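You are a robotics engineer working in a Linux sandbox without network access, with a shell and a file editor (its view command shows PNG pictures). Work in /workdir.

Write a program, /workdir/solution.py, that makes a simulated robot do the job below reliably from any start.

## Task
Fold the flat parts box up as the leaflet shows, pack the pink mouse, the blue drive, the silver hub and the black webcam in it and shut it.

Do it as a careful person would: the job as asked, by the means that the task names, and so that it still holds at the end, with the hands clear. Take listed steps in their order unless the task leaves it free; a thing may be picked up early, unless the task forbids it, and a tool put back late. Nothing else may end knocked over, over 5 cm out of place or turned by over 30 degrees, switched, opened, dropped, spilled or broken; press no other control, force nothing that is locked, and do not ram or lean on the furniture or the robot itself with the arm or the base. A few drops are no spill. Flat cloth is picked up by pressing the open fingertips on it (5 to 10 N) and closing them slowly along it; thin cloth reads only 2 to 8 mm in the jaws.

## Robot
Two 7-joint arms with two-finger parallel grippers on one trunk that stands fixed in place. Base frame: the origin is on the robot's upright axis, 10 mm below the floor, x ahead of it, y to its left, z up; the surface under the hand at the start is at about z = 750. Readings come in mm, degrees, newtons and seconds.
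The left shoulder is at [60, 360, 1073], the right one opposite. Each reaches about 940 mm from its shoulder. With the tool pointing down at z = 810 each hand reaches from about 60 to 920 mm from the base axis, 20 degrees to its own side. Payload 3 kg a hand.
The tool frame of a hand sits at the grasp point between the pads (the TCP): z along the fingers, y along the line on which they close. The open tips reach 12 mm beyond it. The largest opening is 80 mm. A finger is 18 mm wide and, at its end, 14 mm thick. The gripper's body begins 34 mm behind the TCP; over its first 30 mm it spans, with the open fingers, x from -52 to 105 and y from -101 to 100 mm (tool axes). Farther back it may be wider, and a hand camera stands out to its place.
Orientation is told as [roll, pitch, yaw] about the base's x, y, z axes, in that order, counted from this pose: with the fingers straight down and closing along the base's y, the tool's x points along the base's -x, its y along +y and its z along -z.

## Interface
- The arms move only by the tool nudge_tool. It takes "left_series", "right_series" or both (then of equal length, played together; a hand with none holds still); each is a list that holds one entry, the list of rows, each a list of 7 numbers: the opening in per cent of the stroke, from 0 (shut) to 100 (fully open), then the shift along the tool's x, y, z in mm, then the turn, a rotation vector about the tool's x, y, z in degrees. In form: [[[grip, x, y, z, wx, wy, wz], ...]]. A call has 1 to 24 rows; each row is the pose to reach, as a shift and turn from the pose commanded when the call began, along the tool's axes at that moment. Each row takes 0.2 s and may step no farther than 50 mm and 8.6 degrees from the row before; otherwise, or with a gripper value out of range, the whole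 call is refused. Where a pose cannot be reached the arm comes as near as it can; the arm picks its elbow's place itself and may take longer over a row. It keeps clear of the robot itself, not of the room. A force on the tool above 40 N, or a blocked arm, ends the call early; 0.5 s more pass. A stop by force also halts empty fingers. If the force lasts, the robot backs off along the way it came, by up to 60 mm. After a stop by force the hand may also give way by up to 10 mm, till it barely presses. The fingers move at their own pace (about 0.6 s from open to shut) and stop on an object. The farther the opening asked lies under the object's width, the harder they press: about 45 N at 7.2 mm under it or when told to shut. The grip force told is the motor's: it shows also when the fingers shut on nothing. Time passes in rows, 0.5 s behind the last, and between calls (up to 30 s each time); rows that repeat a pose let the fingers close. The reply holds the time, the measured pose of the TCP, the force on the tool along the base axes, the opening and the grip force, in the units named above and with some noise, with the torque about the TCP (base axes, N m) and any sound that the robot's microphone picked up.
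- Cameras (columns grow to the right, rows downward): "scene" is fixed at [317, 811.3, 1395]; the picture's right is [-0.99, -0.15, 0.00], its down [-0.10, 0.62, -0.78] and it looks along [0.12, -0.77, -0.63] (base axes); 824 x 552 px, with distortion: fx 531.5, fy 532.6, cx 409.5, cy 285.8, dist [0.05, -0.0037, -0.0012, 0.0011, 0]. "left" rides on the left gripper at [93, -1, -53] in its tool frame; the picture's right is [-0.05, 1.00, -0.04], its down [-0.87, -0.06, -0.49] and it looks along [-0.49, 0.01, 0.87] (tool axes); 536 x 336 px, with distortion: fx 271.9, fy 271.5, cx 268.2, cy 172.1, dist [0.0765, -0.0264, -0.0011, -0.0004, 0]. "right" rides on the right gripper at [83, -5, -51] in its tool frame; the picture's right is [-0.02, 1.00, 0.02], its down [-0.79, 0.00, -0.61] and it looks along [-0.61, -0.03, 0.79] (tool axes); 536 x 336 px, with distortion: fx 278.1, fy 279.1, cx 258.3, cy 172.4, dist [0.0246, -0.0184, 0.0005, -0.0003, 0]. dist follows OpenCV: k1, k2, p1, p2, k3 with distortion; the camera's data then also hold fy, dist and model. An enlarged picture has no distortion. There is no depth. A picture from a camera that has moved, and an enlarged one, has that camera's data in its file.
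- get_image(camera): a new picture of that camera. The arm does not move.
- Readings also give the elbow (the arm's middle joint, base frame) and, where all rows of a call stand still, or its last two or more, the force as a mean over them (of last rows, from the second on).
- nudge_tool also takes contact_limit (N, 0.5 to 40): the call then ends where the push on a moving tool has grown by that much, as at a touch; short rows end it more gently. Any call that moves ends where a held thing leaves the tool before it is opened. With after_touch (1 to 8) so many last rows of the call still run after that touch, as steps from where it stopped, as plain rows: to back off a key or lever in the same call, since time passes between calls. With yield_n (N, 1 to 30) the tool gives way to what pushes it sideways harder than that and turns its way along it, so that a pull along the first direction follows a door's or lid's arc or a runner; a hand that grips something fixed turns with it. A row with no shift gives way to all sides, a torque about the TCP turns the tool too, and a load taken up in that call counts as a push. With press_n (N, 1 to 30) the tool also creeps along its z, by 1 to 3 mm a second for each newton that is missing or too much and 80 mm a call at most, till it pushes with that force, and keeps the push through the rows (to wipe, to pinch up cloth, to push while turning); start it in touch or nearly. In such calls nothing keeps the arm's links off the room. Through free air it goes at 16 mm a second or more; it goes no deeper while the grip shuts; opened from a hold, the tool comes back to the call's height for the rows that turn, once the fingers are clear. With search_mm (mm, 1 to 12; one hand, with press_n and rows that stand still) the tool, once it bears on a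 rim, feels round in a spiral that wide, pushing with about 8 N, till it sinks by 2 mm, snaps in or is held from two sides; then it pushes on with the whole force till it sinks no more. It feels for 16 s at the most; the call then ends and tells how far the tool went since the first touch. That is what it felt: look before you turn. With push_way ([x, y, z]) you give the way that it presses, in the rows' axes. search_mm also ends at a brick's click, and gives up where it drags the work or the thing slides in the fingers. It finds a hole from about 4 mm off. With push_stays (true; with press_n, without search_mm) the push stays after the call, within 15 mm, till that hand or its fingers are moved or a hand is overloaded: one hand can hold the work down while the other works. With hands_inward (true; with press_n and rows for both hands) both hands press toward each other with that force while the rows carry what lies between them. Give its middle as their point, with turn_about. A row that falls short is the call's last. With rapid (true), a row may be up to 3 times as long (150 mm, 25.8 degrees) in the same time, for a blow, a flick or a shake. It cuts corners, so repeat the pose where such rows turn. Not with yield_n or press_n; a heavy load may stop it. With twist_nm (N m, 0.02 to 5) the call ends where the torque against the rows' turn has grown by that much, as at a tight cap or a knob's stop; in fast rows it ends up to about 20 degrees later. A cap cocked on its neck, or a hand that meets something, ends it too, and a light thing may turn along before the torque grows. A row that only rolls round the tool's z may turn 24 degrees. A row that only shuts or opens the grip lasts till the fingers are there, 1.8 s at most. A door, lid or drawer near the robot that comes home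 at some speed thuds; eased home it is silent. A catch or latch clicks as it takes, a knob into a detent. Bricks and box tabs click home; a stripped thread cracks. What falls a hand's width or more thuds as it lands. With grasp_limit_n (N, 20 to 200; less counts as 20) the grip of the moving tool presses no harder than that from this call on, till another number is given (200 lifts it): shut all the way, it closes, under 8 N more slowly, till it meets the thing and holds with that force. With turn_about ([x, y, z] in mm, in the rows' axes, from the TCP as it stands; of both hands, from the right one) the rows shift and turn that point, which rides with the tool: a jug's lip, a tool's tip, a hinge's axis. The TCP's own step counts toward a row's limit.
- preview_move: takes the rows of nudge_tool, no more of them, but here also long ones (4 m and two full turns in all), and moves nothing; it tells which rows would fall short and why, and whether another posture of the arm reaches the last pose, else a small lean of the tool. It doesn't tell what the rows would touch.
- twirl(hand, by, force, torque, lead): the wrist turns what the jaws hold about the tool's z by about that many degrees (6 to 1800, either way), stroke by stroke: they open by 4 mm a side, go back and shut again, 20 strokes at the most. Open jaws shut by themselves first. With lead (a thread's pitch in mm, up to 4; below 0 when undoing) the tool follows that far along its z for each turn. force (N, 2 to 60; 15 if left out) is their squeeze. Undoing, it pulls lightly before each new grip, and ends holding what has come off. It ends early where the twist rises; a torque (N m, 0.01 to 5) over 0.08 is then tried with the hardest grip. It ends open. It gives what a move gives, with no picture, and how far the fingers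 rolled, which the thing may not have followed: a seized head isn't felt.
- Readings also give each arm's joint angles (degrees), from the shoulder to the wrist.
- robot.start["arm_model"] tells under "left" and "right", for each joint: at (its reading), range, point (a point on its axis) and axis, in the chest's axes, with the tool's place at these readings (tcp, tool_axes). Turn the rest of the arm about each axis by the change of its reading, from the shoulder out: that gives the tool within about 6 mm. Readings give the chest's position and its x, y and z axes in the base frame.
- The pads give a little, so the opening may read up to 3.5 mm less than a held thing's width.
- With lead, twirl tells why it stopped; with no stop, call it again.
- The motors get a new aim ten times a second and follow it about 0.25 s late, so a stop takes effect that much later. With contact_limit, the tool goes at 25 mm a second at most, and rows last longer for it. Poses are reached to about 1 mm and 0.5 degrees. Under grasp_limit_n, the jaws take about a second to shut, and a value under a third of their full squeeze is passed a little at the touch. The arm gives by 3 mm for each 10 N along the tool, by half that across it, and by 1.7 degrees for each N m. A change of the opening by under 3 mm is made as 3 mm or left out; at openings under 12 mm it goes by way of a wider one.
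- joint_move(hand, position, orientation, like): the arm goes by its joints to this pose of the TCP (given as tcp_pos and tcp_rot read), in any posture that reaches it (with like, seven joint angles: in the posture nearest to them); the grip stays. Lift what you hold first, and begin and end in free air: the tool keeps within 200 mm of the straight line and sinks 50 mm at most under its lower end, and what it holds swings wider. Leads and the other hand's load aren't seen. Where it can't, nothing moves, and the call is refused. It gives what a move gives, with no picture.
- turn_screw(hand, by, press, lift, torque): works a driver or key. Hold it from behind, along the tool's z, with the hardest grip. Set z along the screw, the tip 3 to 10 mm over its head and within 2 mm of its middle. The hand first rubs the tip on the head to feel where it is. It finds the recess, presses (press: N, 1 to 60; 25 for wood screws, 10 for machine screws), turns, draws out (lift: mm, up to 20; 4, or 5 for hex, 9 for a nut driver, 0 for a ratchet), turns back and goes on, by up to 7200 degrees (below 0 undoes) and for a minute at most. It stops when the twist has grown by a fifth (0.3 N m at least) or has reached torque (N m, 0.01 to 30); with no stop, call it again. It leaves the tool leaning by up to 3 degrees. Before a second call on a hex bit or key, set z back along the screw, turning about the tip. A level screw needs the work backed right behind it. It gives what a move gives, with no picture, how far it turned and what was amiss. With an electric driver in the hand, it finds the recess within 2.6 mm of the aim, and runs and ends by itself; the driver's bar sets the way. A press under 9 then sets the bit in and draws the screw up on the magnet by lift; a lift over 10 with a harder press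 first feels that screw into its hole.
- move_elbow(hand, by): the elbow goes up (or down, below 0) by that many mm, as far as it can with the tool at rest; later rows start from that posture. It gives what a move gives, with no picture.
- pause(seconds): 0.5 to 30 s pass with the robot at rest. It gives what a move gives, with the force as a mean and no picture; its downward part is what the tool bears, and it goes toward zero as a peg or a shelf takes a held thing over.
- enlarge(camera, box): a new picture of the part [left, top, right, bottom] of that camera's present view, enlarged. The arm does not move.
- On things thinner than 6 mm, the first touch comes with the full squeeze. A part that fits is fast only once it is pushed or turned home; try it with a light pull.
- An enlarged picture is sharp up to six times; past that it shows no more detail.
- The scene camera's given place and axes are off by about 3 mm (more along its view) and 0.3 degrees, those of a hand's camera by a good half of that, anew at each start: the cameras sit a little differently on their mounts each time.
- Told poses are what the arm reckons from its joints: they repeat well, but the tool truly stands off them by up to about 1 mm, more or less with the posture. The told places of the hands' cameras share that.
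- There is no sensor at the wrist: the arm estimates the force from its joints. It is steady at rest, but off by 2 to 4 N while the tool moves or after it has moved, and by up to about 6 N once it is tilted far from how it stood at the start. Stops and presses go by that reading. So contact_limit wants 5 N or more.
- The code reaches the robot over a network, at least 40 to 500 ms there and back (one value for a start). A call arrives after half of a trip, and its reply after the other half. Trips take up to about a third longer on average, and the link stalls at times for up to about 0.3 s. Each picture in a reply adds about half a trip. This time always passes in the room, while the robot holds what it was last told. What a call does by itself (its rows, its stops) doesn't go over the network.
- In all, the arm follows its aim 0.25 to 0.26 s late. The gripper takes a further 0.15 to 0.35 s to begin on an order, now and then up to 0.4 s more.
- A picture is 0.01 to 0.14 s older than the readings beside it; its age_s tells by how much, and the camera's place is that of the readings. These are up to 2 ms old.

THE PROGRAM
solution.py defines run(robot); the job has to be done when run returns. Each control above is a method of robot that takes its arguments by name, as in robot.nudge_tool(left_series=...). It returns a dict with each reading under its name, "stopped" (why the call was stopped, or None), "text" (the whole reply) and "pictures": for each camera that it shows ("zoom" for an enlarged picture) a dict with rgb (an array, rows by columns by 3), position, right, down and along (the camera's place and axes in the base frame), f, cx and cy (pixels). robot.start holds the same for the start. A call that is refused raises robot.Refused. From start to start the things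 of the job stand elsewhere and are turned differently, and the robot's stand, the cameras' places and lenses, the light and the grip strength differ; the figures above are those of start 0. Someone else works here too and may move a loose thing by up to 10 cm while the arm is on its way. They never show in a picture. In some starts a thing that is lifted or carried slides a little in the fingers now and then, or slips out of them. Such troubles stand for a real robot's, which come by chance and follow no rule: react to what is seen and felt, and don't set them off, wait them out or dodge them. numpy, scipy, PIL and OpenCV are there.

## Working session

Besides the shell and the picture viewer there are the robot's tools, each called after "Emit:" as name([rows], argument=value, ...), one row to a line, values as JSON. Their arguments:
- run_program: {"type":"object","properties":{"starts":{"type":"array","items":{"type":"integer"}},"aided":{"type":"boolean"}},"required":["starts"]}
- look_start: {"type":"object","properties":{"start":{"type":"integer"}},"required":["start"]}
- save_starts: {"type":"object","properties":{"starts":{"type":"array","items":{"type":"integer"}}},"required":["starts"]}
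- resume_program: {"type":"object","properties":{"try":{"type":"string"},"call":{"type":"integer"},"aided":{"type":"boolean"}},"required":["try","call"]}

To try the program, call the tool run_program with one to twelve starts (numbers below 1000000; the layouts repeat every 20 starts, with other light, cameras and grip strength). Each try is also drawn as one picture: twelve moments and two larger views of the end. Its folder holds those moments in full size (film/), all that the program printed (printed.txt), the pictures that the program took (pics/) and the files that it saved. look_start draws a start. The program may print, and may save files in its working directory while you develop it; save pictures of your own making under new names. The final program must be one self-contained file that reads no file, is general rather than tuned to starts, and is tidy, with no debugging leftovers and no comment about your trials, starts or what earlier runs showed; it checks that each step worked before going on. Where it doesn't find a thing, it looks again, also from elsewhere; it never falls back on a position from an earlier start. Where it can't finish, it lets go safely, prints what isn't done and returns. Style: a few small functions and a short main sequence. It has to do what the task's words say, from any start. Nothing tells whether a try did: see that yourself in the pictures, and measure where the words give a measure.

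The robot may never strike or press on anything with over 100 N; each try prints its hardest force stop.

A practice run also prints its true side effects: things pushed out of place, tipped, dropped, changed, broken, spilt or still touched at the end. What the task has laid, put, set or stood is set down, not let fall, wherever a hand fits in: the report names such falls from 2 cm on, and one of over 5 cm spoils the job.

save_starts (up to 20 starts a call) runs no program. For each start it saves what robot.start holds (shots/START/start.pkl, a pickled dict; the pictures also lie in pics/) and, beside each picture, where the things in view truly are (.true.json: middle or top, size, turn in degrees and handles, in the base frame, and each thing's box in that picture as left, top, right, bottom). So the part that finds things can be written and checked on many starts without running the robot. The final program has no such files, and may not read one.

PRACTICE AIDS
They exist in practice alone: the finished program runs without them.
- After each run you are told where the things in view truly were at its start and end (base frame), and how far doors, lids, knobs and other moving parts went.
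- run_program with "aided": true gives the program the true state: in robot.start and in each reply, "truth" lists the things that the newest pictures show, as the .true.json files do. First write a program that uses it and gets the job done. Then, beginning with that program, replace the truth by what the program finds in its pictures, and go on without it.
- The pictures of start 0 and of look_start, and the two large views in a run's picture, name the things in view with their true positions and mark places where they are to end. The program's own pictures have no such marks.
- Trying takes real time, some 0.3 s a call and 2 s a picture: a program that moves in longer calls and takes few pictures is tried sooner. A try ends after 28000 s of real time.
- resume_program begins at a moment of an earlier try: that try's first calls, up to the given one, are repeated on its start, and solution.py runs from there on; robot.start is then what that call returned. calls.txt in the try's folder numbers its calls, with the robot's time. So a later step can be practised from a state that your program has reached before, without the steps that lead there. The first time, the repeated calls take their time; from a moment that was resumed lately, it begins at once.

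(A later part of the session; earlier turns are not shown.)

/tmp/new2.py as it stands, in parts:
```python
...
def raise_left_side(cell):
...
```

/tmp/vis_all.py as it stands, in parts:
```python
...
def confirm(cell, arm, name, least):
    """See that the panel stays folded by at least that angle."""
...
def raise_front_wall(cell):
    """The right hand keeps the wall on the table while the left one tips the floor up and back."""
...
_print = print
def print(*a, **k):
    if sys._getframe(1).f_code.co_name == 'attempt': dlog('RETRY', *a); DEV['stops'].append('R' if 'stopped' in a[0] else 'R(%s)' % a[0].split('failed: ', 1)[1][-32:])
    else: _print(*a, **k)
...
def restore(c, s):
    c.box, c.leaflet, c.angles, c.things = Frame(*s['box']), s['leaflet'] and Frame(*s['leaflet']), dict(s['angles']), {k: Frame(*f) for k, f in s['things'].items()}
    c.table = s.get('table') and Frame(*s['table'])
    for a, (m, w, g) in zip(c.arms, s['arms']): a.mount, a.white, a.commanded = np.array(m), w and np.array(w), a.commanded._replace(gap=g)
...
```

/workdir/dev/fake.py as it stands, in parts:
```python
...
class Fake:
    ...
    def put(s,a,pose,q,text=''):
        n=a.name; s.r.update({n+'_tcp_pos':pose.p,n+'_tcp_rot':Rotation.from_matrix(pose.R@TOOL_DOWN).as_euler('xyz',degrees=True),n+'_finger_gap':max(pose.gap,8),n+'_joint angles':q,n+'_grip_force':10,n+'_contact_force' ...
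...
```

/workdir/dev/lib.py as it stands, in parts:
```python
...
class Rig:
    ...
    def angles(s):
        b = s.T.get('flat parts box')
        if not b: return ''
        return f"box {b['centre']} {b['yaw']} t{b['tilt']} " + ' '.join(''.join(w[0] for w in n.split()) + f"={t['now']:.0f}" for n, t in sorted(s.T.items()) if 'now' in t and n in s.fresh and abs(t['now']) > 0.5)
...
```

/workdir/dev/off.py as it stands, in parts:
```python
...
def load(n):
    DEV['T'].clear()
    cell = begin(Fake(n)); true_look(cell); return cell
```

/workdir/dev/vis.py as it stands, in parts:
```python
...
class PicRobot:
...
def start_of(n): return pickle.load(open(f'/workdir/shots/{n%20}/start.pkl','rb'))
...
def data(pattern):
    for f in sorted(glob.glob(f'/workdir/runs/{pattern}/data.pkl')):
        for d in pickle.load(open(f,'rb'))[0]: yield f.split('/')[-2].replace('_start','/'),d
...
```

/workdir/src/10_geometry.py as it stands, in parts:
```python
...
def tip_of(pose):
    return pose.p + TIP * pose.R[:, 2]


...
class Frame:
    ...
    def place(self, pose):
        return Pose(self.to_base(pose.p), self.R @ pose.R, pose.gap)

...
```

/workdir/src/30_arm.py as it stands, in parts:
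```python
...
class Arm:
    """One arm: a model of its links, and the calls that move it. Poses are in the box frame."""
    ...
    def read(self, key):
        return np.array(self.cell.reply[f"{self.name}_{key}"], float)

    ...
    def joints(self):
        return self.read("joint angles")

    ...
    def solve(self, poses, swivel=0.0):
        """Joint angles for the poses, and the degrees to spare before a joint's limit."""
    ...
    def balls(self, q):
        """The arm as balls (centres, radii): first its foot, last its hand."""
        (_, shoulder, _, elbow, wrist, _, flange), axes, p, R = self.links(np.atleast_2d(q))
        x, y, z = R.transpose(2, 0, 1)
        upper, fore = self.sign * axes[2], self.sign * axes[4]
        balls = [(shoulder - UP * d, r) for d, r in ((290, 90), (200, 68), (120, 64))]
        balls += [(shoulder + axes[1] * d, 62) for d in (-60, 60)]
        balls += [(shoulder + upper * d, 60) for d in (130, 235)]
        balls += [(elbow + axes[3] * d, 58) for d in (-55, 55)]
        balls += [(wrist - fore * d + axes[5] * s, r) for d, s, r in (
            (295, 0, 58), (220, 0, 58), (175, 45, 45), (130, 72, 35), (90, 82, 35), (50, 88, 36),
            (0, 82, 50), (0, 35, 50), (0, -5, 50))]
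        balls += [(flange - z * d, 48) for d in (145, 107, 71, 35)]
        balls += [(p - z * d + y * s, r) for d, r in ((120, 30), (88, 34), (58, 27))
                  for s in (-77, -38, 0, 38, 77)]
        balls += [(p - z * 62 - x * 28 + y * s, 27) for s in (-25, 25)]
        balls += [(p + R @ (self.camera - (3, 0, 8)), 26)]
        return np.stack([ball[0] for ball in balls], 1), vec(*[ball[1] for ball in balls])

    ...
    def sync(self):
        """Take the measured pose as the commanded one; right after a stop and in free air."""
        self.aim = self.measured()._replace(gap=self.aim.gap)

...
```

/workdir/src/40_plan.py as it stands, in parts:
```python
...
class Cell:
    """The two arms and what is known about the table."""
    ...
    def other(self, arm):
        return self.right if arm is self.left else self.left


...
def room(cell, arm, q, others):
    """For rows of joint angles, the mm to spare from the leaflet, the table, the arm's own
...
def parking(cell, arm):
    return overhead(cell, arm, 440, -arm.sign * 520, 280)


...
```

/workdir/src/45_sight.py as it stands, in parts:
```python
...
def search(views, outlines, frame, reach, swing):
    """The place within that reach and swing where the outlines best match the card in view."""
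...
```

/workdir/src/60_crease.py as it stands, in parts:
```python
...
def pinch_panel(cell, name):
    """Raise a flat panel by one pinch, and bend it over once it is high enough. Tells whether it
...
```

```bash
cd /workdir
cat dev/fake.py; grep -n "joint_move" runs/119_start48/calls.txt | tail -2 | cut -c1-400; grep -n "joint_move" runs/119_start62/calls.txt | tail -2 | cut -c1-400; grep -n "joint_move" runs/115_start69/calls.txt | tail -3 | cut -c1-400; ls runs/119_start48
```

```text
exec(open('/workdir/dev/vis.py').read())
LAY=pickle.load(open('/workdir/dev/layouts.pkl','rb'))
class Fake:
    class Refused(Exception): pass
    def __init__(s,n,rows=True):
        s.start=start_of(n); s.r={k:v for k,v in s.start.items() if k not in('pictures','truth')}; s.cell=c=Cell(s); restore(c,LAY[n]); s.rows=rows; s.worst=(99,'')
        DEV['cell']=c; c.reply=s.r
        for a in c.arms: p=parking(c,a); s.put(a,c.box.place(p),a.solve([p])[0][0]); a.sync()
    def put(s,a,pose,q,text=''):
        n=a.name; s.r.update({n+'_tcp_pos':pose.p,n+'_tcp_rot':Rotation.from_matrix(pose.R@TOOL_DOWN).as_euler('xyz',degrees=True),n+'_finger_gap':max(pose.gap,8),n+'_joint angles':q,n+'_grip_force':10,n+'_contact_force':(0,0,10),'stopped':None,'text':text}); return s.r
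    def joint_move(s,hand,position,orientation,like):
        a=getattr(s.cell,hand); return s.put(a,Pose(vec(*position),Rotation.from_euler('xyz',orientation,degrees=True).as_matrix()@TOOL_DOWN,a.commanded.gap),vec(*like))
    def nudge_tool(s,left_series=None,right_series=None,**kw):
        a=s.cell.left if left_series else s.cell.right; rows=vec(*(left_series or right_series)[0]); p0,R0,_=s.cell.box.place(a.measured()); q=a.joints()[None]; low,high=a.model['range'].T; Q=[]; bad=''
        for r in rows[::-1][::2][::-1]:
            p,R=p0+R0@r[1:4],R0@turn(r[4:],1)
            for _ in range(6):
                pts,ax,at,now=a.links(q); e=np.hstack([(p-at)/300,np.cross(now,R[None],axis=1).sum(2)/2])[0]
                if norm(e)<.004: break
                J=np.dstack([np.cross(ax,at-pts)/300,ax])[:,0].T*((q[0]>low)&(q[0]<high)|(_==0)); q=np.clip(q+np.degrees(J.T@np.linalg.solve(J@J.T+1e-3*np.eye(6),e)),low,high)
            if norm(e)>.02: bad='out of reach'
            Q.append(q[0])
        m=room(s.cell,a,vec(*Q),s.cell.other(a).joints()).min()
        if m<s.worst[0]:
            f=sys._getframe(1)
            while f.f_code.co_name in ('move','press','grip','back_off','anchored'): f=f.f_back
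            s.worst=(m,f.f_code.co_name)
        return s.put(a,Pose(p,R,r[0]*.8),q[0],bad)
def look(cell,views,*loose): return True
def View(arm): return None
def track(*a): return True
def grip_thing(*a): pass
def attempt(cell,step,*a,tries=1): return step(cell,*a)
def dry(F,todo,verbose=False):
    c=F.cell; out=[]
    for step,*a in todo:
        F.worst=(99,''); DEV['log']=[]; name=short(step.__name__.replace('_',' '))+''.join(':'+short(x) for x in a[:1])
        try: step(c,*a)
        except Trouble as e:
            tb=[f.name for f in traceback.extract_tb(e.__traceback__)]; out.append(f"{name}/{[t for t in tb if t not in('reach','approach','travel','check','move','stand_by')][-1][:7]}!{str(e).split()[-1]}")
            if verbose: print(out[-1],*[l for l in DEV['log'] if 'why' in l][:verbose],sep='\n',flush=True)
            for arm in c.arms: p=parking(c,arm); F.put(arm,c.box.place(p),arm.solve([p])[0][0]); arm.sync()
            c.angles.update(AFTER.get(name,{}))
        else:
            if F.worst[0]<-8: out.append(f"{name}/{F.worst[1][:7]}{F.worst[0]:.0f}")
    return out
AFTER={'cp:rs':{'right side':70},'lls':{'left side':52},'fs:rs':{'right side':90,'right front ear':-35,'right back ear':-35},'fs:ls':{'left side':90,'left front ear':-35,'left back ear':-35},**{'fe:'+short(n):{n:90} for n in PANELS if 'ear' in n},'rfw':{'front wall':90,'wall top':90,'inner wall':90,'right side':90},'rbw':{'back wall':29},'lld':{'back wall':0},'cp:rw':{'right wing':90},'cp:lw':{'left wing':90},'cp:f':{'flap':60}}
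30:30 75.2 s joint_move
31:31 79.1 s joint_move
27:27 76.9 s joint_move
28:28 80.7 s joint_move
339:339 592.6 s joint_move
349:349 607.5 s joint_move
360:360 629.7 s joint_move
calls.txt
data.pkl
film
film.png
log.txt
pics
printed.txt
solution.py
summary.txt
```

```bash
cd /workdir; cat dev/vis.py | head -20; cat > /tmp/t1.py <<'E'
exec(open('/workdir/dev/fake.py').read())
exec(open('/tmp/new2.py').read().split('def run')[0])
def true_angles(): return {'left side':0}
_jump=Arm.jump
def jump(s,pose,q):
    c=s.cell; o=c.other(s)
    path=np.linspace(s.joints(),q,13); (A,ra),(B,rb)=s.balls(path),o.balls(o.joints())
    D=np.array([cdist(a,B[0])-ra[:,None]-rb for a in A]); 
    i=np.unravel_index(D[-1].argmin(),D[-1].shape)
    _print(s.name,tip_of(pose).round(), 'q',q.round(),'end %.0f'%D[-1].min(),i,'path',D.min((1,2)).round()[::2])
    _jump(s,pose,q)
Arm.jump=jump
for n in (8,2,14,12):
    F=Fake(n); _print('--',n)
    try: raise_left_side(F.cell)
    except Trouble as e: _print(e)
    _print(F.worst)
E
OMP_NUM_THREADS=1 python3 /tmp/t1.py
```

```text
import pickle, glob, time, sys, json
src=''.join(open(f).read() for f in sorted(glob.glob('/workdir/src/*.py')))+open('/workdir/dev/hooks.py').read()
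open('/tmp/vis_all.py','w').write(src); exec(compile(src,'/tmp/vis_all.py','exec'))
View.__init__=_view_init
class PicRobot:
    def __init__(s,start): s.start=start
    def get_image(s,camera): return {'pictures':{camera:s.pic}}
def start_of(n): return pickle.load(open(f'/workdir/shots/{n%20}/start.pkl','rb'))
_S0=start_of(0)
def view_of(d):
    """Cell and view of one saved picture."""
    cell=DEV['cell']=Cell(PicRobot(_S0)); cell.reply=d['reply']; restore(cell,d['state']); arm=getattr(cell,d['arm'])
    for a in cell.arms: a.sync()
    cell.robot.pic=pic=dict(d['pic'],rgb=cv2.imdecode(d['pic']['rgb'],1)); v=View(arm); v.rgb=cv2.undistort(pic['rgb'],v.K,np.float32(pic['dist'])); DEV['T']=d['T']
    return cell,v
def data(pattern):
    for f in sorted(glob.glob(f'/workdir/runs/{pattern}/data.pkl')):
        for d in pickle.load(open(f,'rb'))[0]: yield f.split('/')[-2].replace('_start','/'),d
def show(items,cols=3,name='m',scale=1):
    ims=[]
-- 8
left [ 15.  12. 230.] q [  30.    7.   -0.  124.   -0.   49. -152.] end 379 (np.int64(26), np.int64(15)) path [476. 483. 481. 481. 475. 459. 379.]
right [-174.  -12.  110.] q [ 56.  15.  -0. 135.  -0.  30. -32.] end 21 (np.int64(27), np.int64(17)) path [434. 365. 274. 190. 112.  46.  21.]
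0/0 | 0/0 | 0/0 | 0/0 | 0/0 | 0/0 
(np.float64(-0.9651301171688971), 'descend')
-- 2
left [ 15.  12. 230.] q [  23.   17.    0.  110.    0.   53. -136.] end 443 (np.int64(7), np.int64(8)) path [477. 483. 481. 481. 481. 465. 443.]
right [-174.  -12.  110.] q [ 44.  20.   0. 126.   0.  33. -66.] end 37 (np.int64(27), np.int64(17)) path [475. 461. 388. 300. 207. 120.  37.]
0/0 | 0/0 | 0/0 | 0/0 | 0/0 | 0/0 
(np.float64(5.4009587837891075), 'raise_left_side')
-- 14
left [ 15.  12. 230.] q [  25.   -9.    0.  142.   -0.   46. -163.] end 447 (np.int64(26), np.int64(15)) path [474. 480. 481. 481. 482. 480. 447.]
right [-165.  -81.  130.] q [ 64.  12.  -0. 135.  -0.  34. -18.] end 70 (np.int64(27), np.int64(17)) path [449. 426. 322. 225. 142.  77.  70.]
right [-174.  -12.  110.] q [ 67.  22.  -0. 122.  -0.  36. -15.] end 45 (np.int64(18), np.int64(10)) path [70. 64. 58. 53. 49. 46. 45.]
0/0 | 0/0 | 0/0 | 0/0 | 0/0 | 0/0 
(np.float64(17.383483794307907), 'raise_left_side')
-- 12
left [ 15.  12. 230.] q [  20.  -24.   -0.  158.    0.   46. -157.] end 467 (np.int64(31), np.int64(4)) path [476. 477. 480. 481. 482. 483. 467.]
right [-178.  -82.  130.] q [ 72.  12.  -0. 135.  -0.  33. -21.] end 79 (np.int64(27), np.int64(17)) path [457. 461. 367. 256. 162.  90.  79.]
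right [-174.  -12.  110.] q [ 74.  23.  -0. 121.  -0.  36. -18.] end 48 (np.int64(27), np.int64(17)) path [79. 72. 65. 59. 54. 51. 48.]
0/0 | 0/0 | 0/0 | 0/0 | 0/0 | 0/0 
(np.float64(17.375368553323028), 'raise_left_side')
```

```bash
cd /workdir; grep -n "RETRY\|FAIL" runs/115_start78/log.txt | tail -6 | cut -c1-160; n=$(grep -n "no clear way" runs/115_start78/log.txt | head -1 | cut -d: -f1); sed -n "$((n-12)),$((n+6))p" runs/115_start78/log.txt | cut -c1-140; echo; n=$(grep -n "finds no way" runs/115_start69/log.txt | head -1 | cut -d: -f1); sed -n "$((n-12)),$((n+1))p" runs/115_start69/log.txt | cut -c1-140; cat runs/115_start69/summary.txt | tail -3 | cut -c1-200; cat runs/115_start78/summary.txt | tail -4 | cut -c1-200; for s in 66 79; do n=$(grep -n "===== raise_front" runs/115_start$s/log.txt | head -1 | cut -d: -f1); sed -n "$((n+1)),$((n+28))p" runs/115_start$s/log.txt | grep -v descend | cut -c1-150; done
```

```text
735:RETRY pinch panel: flap failed: the left arm has no clear way
736:RETRY pinch panel: flap failed: the left arm has no clear way
737:RETRY pinch panel: flap failed: the left arm has no clear way
738:RETRY pinch panel: flap failed: the left arm has no clear way
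739:RETRY crease panel: flap failed: the left arm has no clear way
740:FAIL the left arm has no clear way
#671 roll_edge l 0,282,3 ln0 F-4,0,13 g74.0:0N box+1,+1,-0.3 TILT11
#672 roll_edge l 0,281,3 ln0 F-3,-3,13 g70.5:2N box+1,+1,-0.3 TILT11
#673 roll_edge l 0,281,3 ln0 F-3,2,12 g67.8:5N box+1,+2,-0.3 TILT11
#674 roll_edge l 1,281,3 ln1 F-6,2,23 g68.0:4N box+1,+2,-0.3 TILT11
#675 roll_edge l 1,281,6 ln5 F-6,5,25 g66.5:9N box+1,+2,-0.3 TILT11 f=26
#676 roll_edge l 2,280,9 ln10 F-5,8,27 g64.2:11N box+2,+2,-0.3 TILT11 f=37
#677 roll_edge l 2,277,13 ln15 F-5,9,28 g61.0:9N box+2,+2,-0.3 TILT11 f=50
#678 roll_edge l 3,273,16 ln21 F-3,11,31 g56.5:6N box+3,+1,-0.3 TILT11 f=63
#679 roll_edge l 4,272,20 ln25 F-4,8,12 g52.2:0N box+4,-9,-0.3 TILT11 f=39
   !! stopped in row 2 (left hand): 47 N 
RETRY pinch panel: flap failed: the left arm stopped in row 2 (left hand): the force on the tool passed its limit at 47 N (the readings are 
#680 rise l 3,271,109 ln25 F-2,1,-0 g48.2:0N box+4,-12,-0.3 bw=11
RETRY pinch panel: flap failed: the left arm has no clear way
RETRY pinch panel: flap failed: the left arm has no clear way
RETRY pinch panel: flap failed: the left arm has no clear way
RETRY pinch panel: flap failed: the left arm has no clear way
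RETRY crease panel: flap failed: the left arm has no clear way
RETRY pinch panel: flap failed: the left arm has no clear way
RETRY pinch panel: flap failed: the left arm has no clear way

   way 12 of 15
#284 descend l -141,76,110 ln25 F1,-2,-0 g0.0:29N 
#285 descend l -141,76,110 ln25 F1,-2,-0 g0.0:29N 
#286 descend l -140,75,49 ln25 F0,-0,1 g0.0:29N 
#287 descend l -141,75,26 ln25 F-2,-1,5 g0.0:29N lbe=-30
#288 fold_ear l -65,62,24 ln25 F-0,-0,-0 g0.0:29N lbe=138
#289 fold_ear l -71,103,24 ln25 F1,-2,-1 g0.0:29N lbe=86
#290 let_go r -101,-48,26 ln30 F3,-1,-3 g31.7:0N 
#291 rise r -101,-48,110 ln30 F2,-3,-2 g31.7:0N 
#292 let_go l -72,104,24 ln25 F0,-2,-1 g32.0:0N 
#293 rise l -71,105,110 ln25 F1,-1,-1 g32.0:0N 
#294 stand_by l 31,242,280 ln0 F-0,-1,-1 g32.0:0N 
RETRY fold ear: left back ear failed: the right arm finds no way: it found no way there; nothing moved
#296 reach r -102,-48,230 ln0 F-1,-0,-2 g31.7:0N 
@218 fold_ear lfe lfe=89 ls=84 rs=90 e1,1 
@245 fold_ear rfe rfe=87 e2,2 
@271 fold_ear lbe lbe=95 ls=90 e1,2,2,3 R(ound no way there; nothing moved) R(ound no way there; nothing moved) R(ound no way there; nothing moved) R(ound no way there; nothing moved) FAIL the right a
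@453 lay_lid_down bw=2 e2 
@474 crease_panel rw bw=10 rw=93 e1rw-5:1,1:18,1:39,2:93 
@557 crease_panel lw lw=92 e3:0,2:17,2:37,3:92 
@639 crease_panel f f=39 e2:1,2:17 #679 roll_edge 47 N  R R(the left arm has no clear way) R(the left arm has no clear way) R(the left arm has no clear way) R(the left arm has no clear way) R(the left
#344 reach l 101,53,230 ln0 F-1,0,-1 g80.0:0N 
   way 0 of 4
#346 views_ove l 102,52,110 ln0 F1,0,-1 g0.0:26N 
#347 LOOK True {} 
#352 take_hold l 101,53,26 ln32 F1,2,0 g9.9:0N 
#353 grip_card l 101,53,26 ln32 F1,2,0 g2.8:37N rs=90
#354 reach r -13,-118,110 ln17 F-1,-1,1 g31.7:0N 
   way 1 of 3
#359 raise_fro r -14,-117,5 ln17 F-2,-3,13 g13.8:0N 
#360 raise_fro l 102,-25,131 ln25 F-1,2,2 g2.8:37N box+1,-35,-0.4 TILT55 fw=48 iw=2 lfe=69 ls=68 wt=5
   !! stopped in row 15 (right hand): the arm was blocked (hand on the other arm)
RETRY raise front wall failed: the left arm stopped in row 15 (right hand): the arm was blocked (hand on the other arm); the commanded pose is now the
#361 let_go r -14,-118,5 ln17 F-1,-3,5 g31.7:0N box+2,-35,-0.4 TILT55
#362 rise r -14,-118,5 ln17 F-1,-3,5 g31.7:0N box+2,-35,-0.4 TILT55
   !! right hand out of reach, approached as far as the arm can: row 1 (row 1: the arm would meet the other arm; sho
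#363 let_go l 103,-25,131 ln25 F-1,1,2 g31.7:0N box+1,+1,-0.4 fw=0 lfe=55 ls=74 wt=1
#364 rise r -14,-118,5 ln17 F-0,-1,5 g31.7:0N box+1,+1,-0.4
   !! right hand out of reach, approached as far as the arm can: row 1 (row 1: the arm would meet the other arm; sho
RETRY raise front wall failed: the right arm does not reach
#365 rise r -14,-118,5 ln17 F0,-1,5 g31.7:0N box+1,+1,-0.4
#324 reach l 102,53,230 ln0 F-0,0,-1 g79.9:0N 
   way 0 of 4
#326 views_ove l 101,52,110 ln0 F-2,-1,0 g0.0:32N 
#327 LOOK True {} 
#332 take_hold l 102,53,26 ln32 F-1,-1,-1 g10.0:0N 
#333 grip_card l 102,53,26 ln32 F-1,-1,-1 g2.7:41N rs=90
#334 reach r -14,-118,110 ln17 F-0,-2,1 g31.9:0N 
   way 1 of 3
#339 raise_fro r -14,-118,5 ln17 F-4,-3,13 g13.5:0N 
#340 raise_fro l 103,-26,132 ln25 F-1,2,0 g2.7:41N box+1,-36,-0.1 TILT55 fw=47 iw=2 wt=6
   !! stopped in row 15 (right hand): 45 N 
RETRY raise front wall failed: the left arm stopped in row 15 (right hand): the force on the tool passed its limit at 45 N (the readings are from afte
#341 let_go r -14,-118,6 ln17 F-1,-1,7 g31.9:0N box+2,-36,+0.9 TILT55
#342 rise r -14,-118,6 ln17 F-1,-1,7 g31.9:0N box+2,-36,+0.9 TILT55
   !! right hand out of reach, approached as far as the arm can: row 1 (row 1: the arm would meet the other arm; sho
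#343 let_go l 102,-25,131 ln25 F-1,0,-1 g31.9:0N box+2,+1,+0.9 TILT1 fw=1 wt=1
#344 rise r -13,-118,5 ln17 F-2,0,5 g31.9:0N box+2,+1,+0.9 TILT1
   !! right hand out of reach, approached as far as the arm can: row 1 (row 1: the arm would meet the other arm; sho
RETRY raise front wall failed: the right arm does not reach
#345 rise r -13,-118,5 ln17 F-2,0,5 g31.9:0N box+2,+1,+0.9 TILT1
```

```bash
cd /workdir; cat > dev/rep.py <<'E'
exec(open('/workdir/dev/fake.py').read())
def at(run,start,n):
    F=Fake(start%20); c=F.cell; restore(c,pickle.load(open(f'/workdir/runs/{run:03d}_start{start}/data.pkl','rb'))[1][n])
    for a in c.arms: p=parking(c,a); F.put(a,c.box.place(p),a.solve([p])[0][0]); a.sync()
    _print('--',start,'box',c.box.origin.round(),round(c.box.yaw)); return F
def gap(s,q):
    o=s.cell.other(s); (A,ra),(B,rb)=s.balls(q),o.balls(o.joints()); D=np.array([cdist(a,B[0])-ra[:,None]-rb for a in A])
    return 'end %.0f %s'%(D[-1].min(),[int(v) for v in np.unravel_index(D[-1].argmin(),D[-1].shape)]),D.min((1,2)).round()[::2]
_jump,_move=Arm.jump,Arm.move
def jump(s,pose,q):
    path=np.linspace(s.joints(),q,13)
    _print('J',s.name[0],tip_of(pose).round(),'q',q.round(),*gap(s,path),'room',room(s.cell,s,path,s.cell.other(s).joints()).round()[::2]); _jump(s,pose,q)
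def move(s,*a,**k):
    _move(s,*a,**k); e,d=gap(s,s.joints())
    if d[0]<45: _print('  M',s.name[0],tip_of(s.aim).round(),s.joints().round(),e)
Arm.jump,Arm.move=jump,move
E
cat > /tmp/t2.py <<'E'
exec(open('/workdir/dev/rep.py').read())
F=at(115,69,271); F.cell.angles['left back ear']=90; confirm(F.cell,F.cell.left,'left back ear',60)
for s,n in ((66,343),(79,323)):
    F=at(115,s,n); raise_front_wall(F.cell)
for s in (64,73):
    n=int([l for l in open(f'/workdir/runs/115_start{s}/summary.txt') if 'raise_front' in l][0].split()[0][1:]); F=at(115,s,n); raise_front_wall(F.cell)
F=at(115,78,639); F.cell.angles['flap']=17
for _ in range(2):
    try: pinch_panel(F.cell,'flap')
    except Trouble as e: _print(e, F.cell.left.joints())
E
OMP_NUM_THREADS=1 python3 /tmp/t2.py | uniq | cut -c1-200
```

```text
-- 69 box [445. 274. 732.] 8
J r [-86.   9. 340.] q [65. 27.  0. 79.  0. 74. 57.] end 57 [26, 17] [479. 481. 482. 460. 322. 161.  57.] room [239. 293. 315. 245. 251. 139.  35.]
J r [-76.  78. 230.] q [67. 46.  0. 64.  0. 70. 59.] end 34 [26, 27] [57. 49. 45. 40. 35. 34. 34.] room [35. 27. 23. 18. 13. 12. 12.]
-- 66 box [543. 219. 746.] -3
J l [102.  53. 230.] q [  9.  13.   0. 115.   0.  53. -84.] end 482 [7, 8] [473. 484. 482. 481. 481. 481. 482.] room [234. 270. 300. 326. 325. 261. 212.]
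J r [ -14. -118.  110.] q [ 31.  30.  13. 114.  13.  26. -57.] end 157 [37, 37] [483. 480. 478. 469. 370. 259. 157.] room [241. 273. 297. 211. 148. 166. 135.]
  M l [101. -29. 130.] [ 36.  29. -15. 107. -20.  55. -57.] end 32 [37, 22]
J r [ -68. -743.  280.] q [-23. -21.  -0. 146.   0.  55. -23.] end 482 [4, 3] [206. 294. 388. 478. 478. 480. 482.] room [184. 163. 170. 236. 282. 264. 241.]
J l [   0. -102.  230.] q [  27.    4.   -0.  127.    0.   49. -156.] end 413 [26, 15] [482. 481. 481. 478. 462. 452. 413.] room [158. 171. 191. 216. 229. 243. 263.]
-- 79 box [509. 249. 745.] -2
J l [102.  53. 230.] q [  6.   7.   0. 123.   0.  50. -86.] end 482 [3, 4] [474. 483. 482. 481. 481. 481. 482.] room [240. 266. 286. 246. 205. 171. 145.]
J r [ -14. -118.  110.] q [ 27.  30.  22. 117.  16.  18. -59.] end 164 [37, 37] [483. 480. 479. 469. 374. 262. 164.] room [243. 269. 291. 312. 261. 187. 142.]
J r [ -43. -770.  280.] q [-23. -21.   0. 146.  -0.  55. -23.] end 483 [4, 3] [214. 299. 394. 478. 479. 481. 483.] room [192. 228. 293. 283. 272. 259. 243.]
J l [   0. -102.  230.] q [  26.   -3.   -0.  135.    0.   48. -156.] end 432 [26, 15] [483. 481. 481. 478. 466. 461. 432.] room [ 83. 108. 139. 162. 181. 205. 235.]
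-- 64 box [636. 213. 739.] -9
J l [102.  53. 230.] q [  9.  30.  -0.  89.  -0.  61. -90.] end 482 [3, 4] [476. 484. 482. 481. 481. 481. 482.] room [237. 292. 340. 384. 311. 235. 167.]
J r [ -14. -118.  110.] q [ 23.  38.  18. 103.  13.  24. -57.] end 164 [37, 37] [482. 479. 477. 462. 377. 267. 164.] room [232. 279. 313. 346. 260. 182. 142.]
J r [ -74. -755.  280.] q [-23. -21.  -0. 147.   0.  54. -23.] end 482 [4, 3] [213. 302. 396. 477. 478. 480. 482.] room [186. 226. 302. 316. 293. 268. 232.]
J l [   0. -102.  230.] q [  24.   16.   -0.  111.   -0.   53. -165.] end 435 [26, 15] [482. 481. 481. 482. 474. 455. 435.] room [114. 125. 143. 167. 185. 198. 217.]
-- 73 box [527. 203. 734.] -4
J l [102.  53. 230.] q [ 11.  12.  -0. 118.  -0.  50. -83.] end 477 [7, 8] [477. 483. 482. 481. 481. 482. 477.] room [233. 266. 292. 247. 206. 175. 154.]
J r [ -14. -118.  110.] q [ 29.  28.  15. 119.  13.  22. -57.] end 157 [37, 37] [482. 479. 478. 455. 359. 253. 157.] room [236. 264. 287. 309. 279. 212. 135.]
  M l [102. -29. 130.] [ 39.  30. -16. 109. -19.  54. -56.] end 32 [37, 22]
J r [ -43. -727.  280.] q [-23. -20.  -0. 147.   0.  53. -23.] end 482 [4, 3] [206. 288. 377. 463. 478. 480. 482.] room [184. 248. 293. 282. 269. 255. 236.]
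J l [   0. -102.  230.] q [  29.    4.   -0.  129.   -0.   47. -154.] end 393 [26, 15] [482. 481. 481. 474. 458. 440. 393.] room [ 89. 118. 142. 159. 182. 212. 248.]
-- 78 box [431. 234. 747.] -7
J l [  0. 283. 230.] q [-21. -13.   0. 146.  -0.  47. -28.] end 485 [3, 4] [473. 476. 479. 483. 485. 485. 485.] room [232. 236. 240. 244. 246. 246. 246.]
J l [ 70. 363. 340.] q [-24.  -2.   0. 117.  -4.  68. -28.] end 486 [3, 4] [427. 460. 490. 487. 482. 481. 486.] room [132. 172. 198. 201. 216. 243. 279.]
J l [  0. 283. 230.] q [  6. -15. -27. 146.  -9.  47. -21.] end 482 [3, 4] [486. 484. 482. 482. 481. 481. 482.] room [279. 278. 279. 279. 275. 251. 222.]
```

```bash
cd /workdir; ls runs/115_start66/film; python3 - <<'E'
import cv2,glob
f=sorted(glob.glob('/workdir/runs/115_start66/film/*'))
im=cv2.imread('/workdir/runs/115_start66/film.png'); print(im.shape)
h=im.shape[0]; cv2.imwrite('/workdir/pics/m.png',im[int(h*.55):])
E
```

```text
00_0s.png
01_26s.png
02_54s.png
03_106s.png
04_133s.png
05_167s.png
06_208s.png
07_260s.png
08_322s.png
09_447s.png
10_553s.png
11_664s.png
(1000, 1280, 3)
```

View /workdir/pics/m.png

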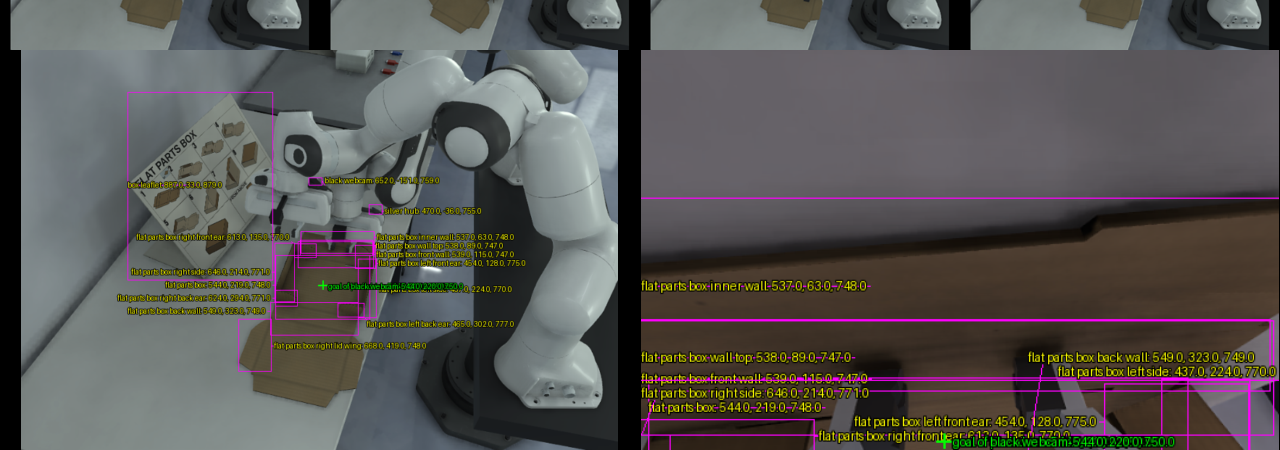

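```bash
cd /workdir; python3 - <<'E'
import cv2,numpy as np
a=cv2.imread('/workdir/runs/115_start66/film/11_664s.png'); print(a.shape)
b=cv2.imread('/workdir/start0/pics/000_scene.png'); 
import glob
c=cv2.imread(sorted(glob.glob('/workdir/runs/119_start14/film/*'))[-1])
H,W=a.shape[:2]
cr=lambda im,x0,y0,x1,y1: cv2.resize(im[int(y0*im.shape[0]):int(y1*im.shape[0]),int(x0*im.shape[1]):int(x1*im.shape[1])],(560,560),interpolation=cv2.INTER_CUBIC)
cv2.imwrite('/workdir/pics/m.png',np.hstack([cr(a,.32,.1,.64,.58),cr(c,.25,.05,.75,.8)]))
E
```

```text
(400, 640, 3)
```

View /workdir/pics/m.png

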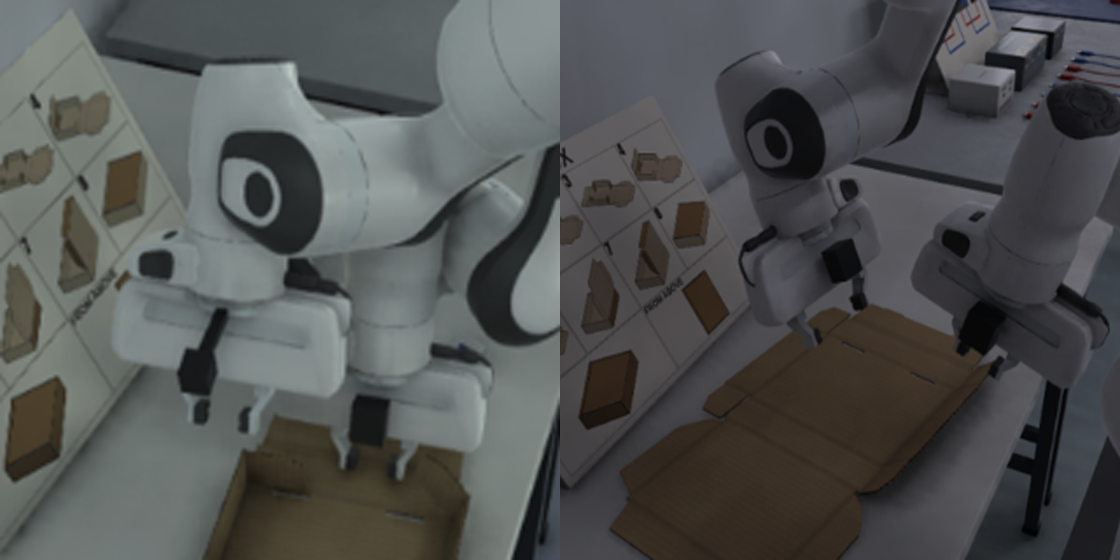

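```bash
cd /workdir; cat > /tmp/t3.py <<'E'
exec(open('/workdir/dev/vis.py').read())
ims=[]
for n in (0,3):
    S=start_of(n); c=Cell(PicRobot(S)); pic=S['pictures']['scene']; im=cv2.resize(pic['rgb'][...,::-1].copy(),None,fx=2,fy=2,interpolation=cv2.INTER_CUBIC)
    for a in c.arms:
        B,r=a.balls(a.joints()); _print(a.joints())
        for k,(b,rr) in enumerate(zip(B[0],r)):
            if k<9 or 21<k<40: continue
            d=b-pic['position']; z=d@pic['along']; u,v=pic['cx']+pic['f']*(d@pic['right'])/z,pic['cy']+pic['f']*(d@pic['down'])/z
            cv2.circle(im,(int(2*u),int(2*v)),int(2*pic['f']*rr/z),(0,0,255) if a is c.left else (0,255,0),1)
    ims.append(im[0:700,400:1150])
cv2.imwrite('/workdir/pics/m.png',np.hstack(ims))
E
python3 /tmp/t3.py
```

```text
[ 11.1  16.8   4.7 109.3  -1.7  54.   16.6]
[  4.9 -21.1   5.  151.6   2.4  49.4   8. ]
[ 35.2 -12.7   7.  132.4   1.8  60.3  41.2]
[  4.1 -28.6   4.2 159.7   2.7  48.9   6. ]
```

View /workdir/pics/m.png

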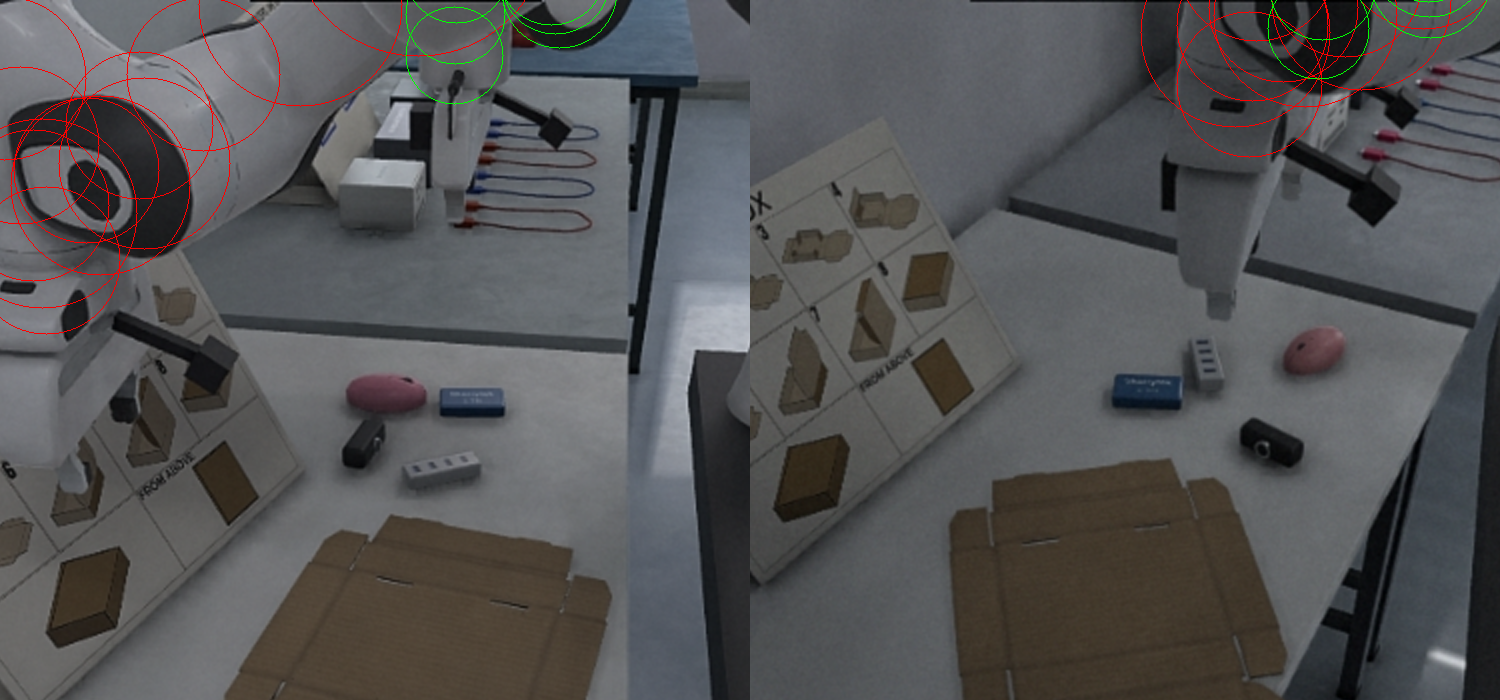

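```bash
cd /workdir; cat dev/ed.py; python3 - <<'E'
exec(open('/workdir/dev/ed.py').read())
s=open('/workdir/src/30_arm.py').read()
s=s.replace("upper, fore = self.sign * axes[2], self.sign * axes[4]","upper, fore, inward = self.sign * axes[[2, 4, 5]]")
s=s.replace("wrist - fore * d + axes[5] * s","wrist - fore * d + inward * s")
s=s.replace("        balls += [(p + R @ (self.camera - (3, 0, 8)), 26)]","        balls += [(p - z * 140 - y * 62 * self.sign, 28), (p + R @ (self.camera - (3, 0, 8)), 26)]")
open('/workdir/src/30_arm.py','w').write(s)
E
export OMP_NUM_THREADS=1; python3 /tmp/t1.py | grep -v "^left\|0/0" | cut -c1-170;  python3 /tmp/t2.py | uniq | grep -v "end [1-4][0-9][0-9]" | cut -c1-200
```

```text
import glob,sys
def rep(a,b,n=1):
    hits=[f for f in glob.glob('/workdir/src/*.py')+['/workdir/dev/hooks.py','/workdir/dev/fake.py'] if a in open(f).read()]
    assert len(hits)==1 and (n is None or open(hits[0]).read().count(a)==n),(hits,a)
    s=open(hits[0]).read(); open(hits[0],'w').write(s.replace(a,b))
def redef(name,text):
    """Replace a top-level def/class."""
    import re
    for f in glob.glob('/workdir/src/*.py'):
        s=open(f).read(); m=re.search(r'^(def|class) %s\b.*?(?=\n\n\n|\n*\Z)'%name,s,re.S|re.M)
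        if m:
            s=s[:m.start()]+text.strip('\n')+s[m.end():] if text.strip() else s[:m.start()]+s[m.end():].lstrip('\n')
            open(f,'w').write(s); return
    raise KeyError(name)
-- 8
right [-252.  -85.  130.] q [ 59.  -2.  -0. 155.  -0.  27. -29.] end 103 (np.int64(22), np.int64(14)) path [414. 319. 229. 156.  99.  73. 103.]
right [-174.  -12.  110.] q [ 56.  15.  -0. 135.  -0.  30. -32.] end 29 (np.int64(22), np.int64(15)) path [103.  88.  73.  60.  48.  38.  29.]
(np.float64(7.447422527951602), 'descend')
-- 2
right [-174.  -12.  110.] q [ 44.  20.   0. 126.   0.  33. -66.] end 19 (np.int64(22), np.int64(15)) path [484. 417. 339. 254. 164.  72.  19.]
(np.float64(-3.0861346834723093), 'descend')
-- 14
right [-244.  -92.  220.] q [ 73.  -3.  -0. 138.  -0.  45.  -9.] end 47 (np.int64(18), np.int64(7)) path [449. 372. 260. 157.  72.  44.  47.]
right [-174.  -12.  110.] q [ 67.  22.  -0. 122.  -0.  36. -15.] end 41 (np.int64(18), np.int64(11)) path [47. 41. 40. 46. 48. 48. 41.]
(np.float64(17.383483794307907), 'raise_left_side')
-- 12
right [-258.  -78.  220.] q [ 81.  -1.  -0. 136.  -0.  45. -12.] end 80 (np.int64(38), np.int64(3)) path [457. 420. 301. 182.  85.  52.  80.]
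right [-174.  -12.  110.] q [ 74.  23.  -0. 121.  -0.  36. -18.] end 42 (np.int64(22), np.int64(16)) path [80. 74. 66. 61. 63. 53. 42.]
(np.float64(17.375368553323028), 'raise_left_side')
-- 69 box [445. 274. 732.] 8
-- 66 box [543. 219. 746.] -3
  M l [101. -29. 130.] [ 16.  29.   8. 106. -32.  59. -50.] end 25 [15, 18]
-- 79 box [509. 249. 745.] -2
  M l [102. -29. 130.] [ 13.  23.   8. 116. -33.  55. -48.] end 28 [15, 18]
-- 64 box [636. 213. 739.] -9
  M l [101. -29. 130.] [  7.  45.  20.  83. -42.  67. -56.] end 13 [15, 18]
  M r [ -14. -188.   98.] [ 13.  34.  22. 115.  16.  19. -65.] end 36 [20, 15]
-- 73 box [527. 203. 734.] -4
  M l [102. -29. 130.] [ 19.  29.   6. 108. -32.  57. -48.] end 28 [15, 18]
-- 78 box [431. 234. 747.] -7
```

```bash
cd /workdir
python3 - <<'E'
import glob,re,collections
tot=collections.Counter(); bad=collections.defaultdict(list)
for f in sorted(glob.glob('/workdir/runs/11[05]_*/log.txt'))+sorted(glob.glob('/workdir/runs/10[6-9]_*/log.txt')):
    step=None; key=None
    for l in open(f):
        if l.startswith('====='): step=l.split()[-1] if 'crease' in l else None; key=None
        if not step: continue
        m=re.search(r"LOOK True \{'\w+': (-?\d+)\}",l)
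        if m: r=int(m[1]); key=(step[-1],1 if r<10 else 2 if r<=28 else 3); fresh=True
        if key and 'roll_edge' in l and fresh: tot[key]+=1; fresh=False
        if key and '!! stopped' in l and 'left the tool' not in l: bad[key].append(f.split('/')[-2][-2:]+':'+last.split()[1][:4]+last.split()[4]+'/'+l.split(': ')[-1].strip()[:2])
        if l.startswith('#'): last=l
for k in sorted(tot): print(k,tot[k],len(bad[k]),*bad[k])
E
dev/lg 115 78 525 552 | cut -c1-100
```

```text
('f', 1) 16 0
('f', 2) 16 2 60:rollln11/49 78:rollln25/47
('f', 3) 13 0
('s', 1) 36 9 48:rollln11/40 56:rollln2/40 60:rollln11/40 72:rollln10/55 72:rollln3/64 72:rollln4/79 75:rollln2/40 75:rollln8/42 75:rollln5/47
('s', 2) 27 2 43:rollln0/40 56:rollln0/40
('s', 3) 26 6 62:rollln10/51 64:rollln26/46 64:rollln9/43 64:rollln9/41 64:rollln6/40 66:rollln26/46
('w', 1) 48 3 60:rollln4/44 62:rollln5/40 62:rollln2/40
('w', 2) 33 4 54:rollln24/47 60:rollln7/50 60:rollln25/47 62:rollln6/43
('w', 3) 31 0
#525 LOOK True {'rw': 39} 
#526 descend l 94,215,110 ln3 F-1,-0,1 g68.5:0N 
#527 descend l 94,215,110 ln3 F-0,-0,1 g68.5:0N 
#528 descend l 94,215,36 ln3 F-2,-0,3 g68.5:0N 
#529 descend l 95,215,12 ln3 F-1,1,3 g68.5:0N TILT6
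#530 roll_edge l 94,215,5 ln3 F-2,0,7 g68.5:0N TILT9
#531 roll_edge l 95,215,5 ln2 F-4,0,12 g69.0:2N TILT9
#532 roll_edge l 94,215,5 ln2 F-4,1,12 g66.5:2N TILT9
#533 roll_edge l 94,215,5 ln3 F1,1,10 g62.0:0N TILT9
#534 roll_edge l 93,215,5 ln3 F-1,-0,13 g59.0:0N TILT9 rw=44
#535 roll_edge l 92,215,5 ln3 F1,-2,12 g56.0:0N TILT9 rw=47
#536 roll_edge l 92,215,4 ln2 F-2,-2,25 g56.2:1N TILT9
#537 roll_edge l 88,215,6 ln8 F-2,-1,22 g47.2:1N box+2,+0,-0.1 TILT9 rw=68
#538 roll_edge l 83,215,8 ln12 F-1,-1,24 g38.0:2N box+3,+1,-0.1 TILT9 rw=92
#539 roll_edge l 80,215,10 ln18 F2,-2,24 g31.8:0N box+3,+1,-0.1 TILT9 rw=108
#540 roll_edge l 77,215,11 ln23 F4,-3,27 g25.5:0N box+3,+1,-0.1 TILT9 rw=128
#541 roll_edge l 75,216,12 ln26 F3,-2,24 g22.2:0N box+3,+1,-0.1 TILT9 rw=135
#542 bend_over l 73,216,12 ln27 F8,-1,18 g17.8:0N box+3,+1,-0.1 TILT9 rw=144
#543 bend_over l 71,216,11 ln27 F5,-1,17 g14.0:0N box+2,+1,-0.1 TILT9 rw=151
#544 bend_over l 70,216,11 ln27 F8,-1,16 g14.0:0N box+2,+1,-0.1 TILT9
#545 bend_over l 68,216,10 ln27 F5,-1,16 g9.5:0N box+2,+1,-0.1 TILT9 rw=159
#546 bend_over l 66,216,10 ln27 F3,-1,16 g7.5:6N TILT9 rw=162
#547 lift_off l 71,216,13 ln27 F1,0,14 g19.8:0N box+0,+1,-0.1 TILT9 rw=138
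#548 lift_off l 77,216,16 ln26 F-2,-0,13 g35.5:0N box-1,+2,-0.1 TILT9 rw=105
#549 lift_off l 83,216,19 ln26 F-2,0,13 g51.5:0N box-2,+2,-0.1 TILT9 rw=93
#550 lift_off l 90,216,23 ln26 F-4,2,13 g68.0:0N box-3,+2,-0.1 TILT9 bw=9
#551 lift_off l 91,215,34 ln26 F-1,-0,1 g68.5:0N box-2,+1,-0.1 TILT5
#552 lift_off l 95,216,41 ln26 F-2,-1,1 g79.5:0N box-2,-0,-0.1 TILT3
```

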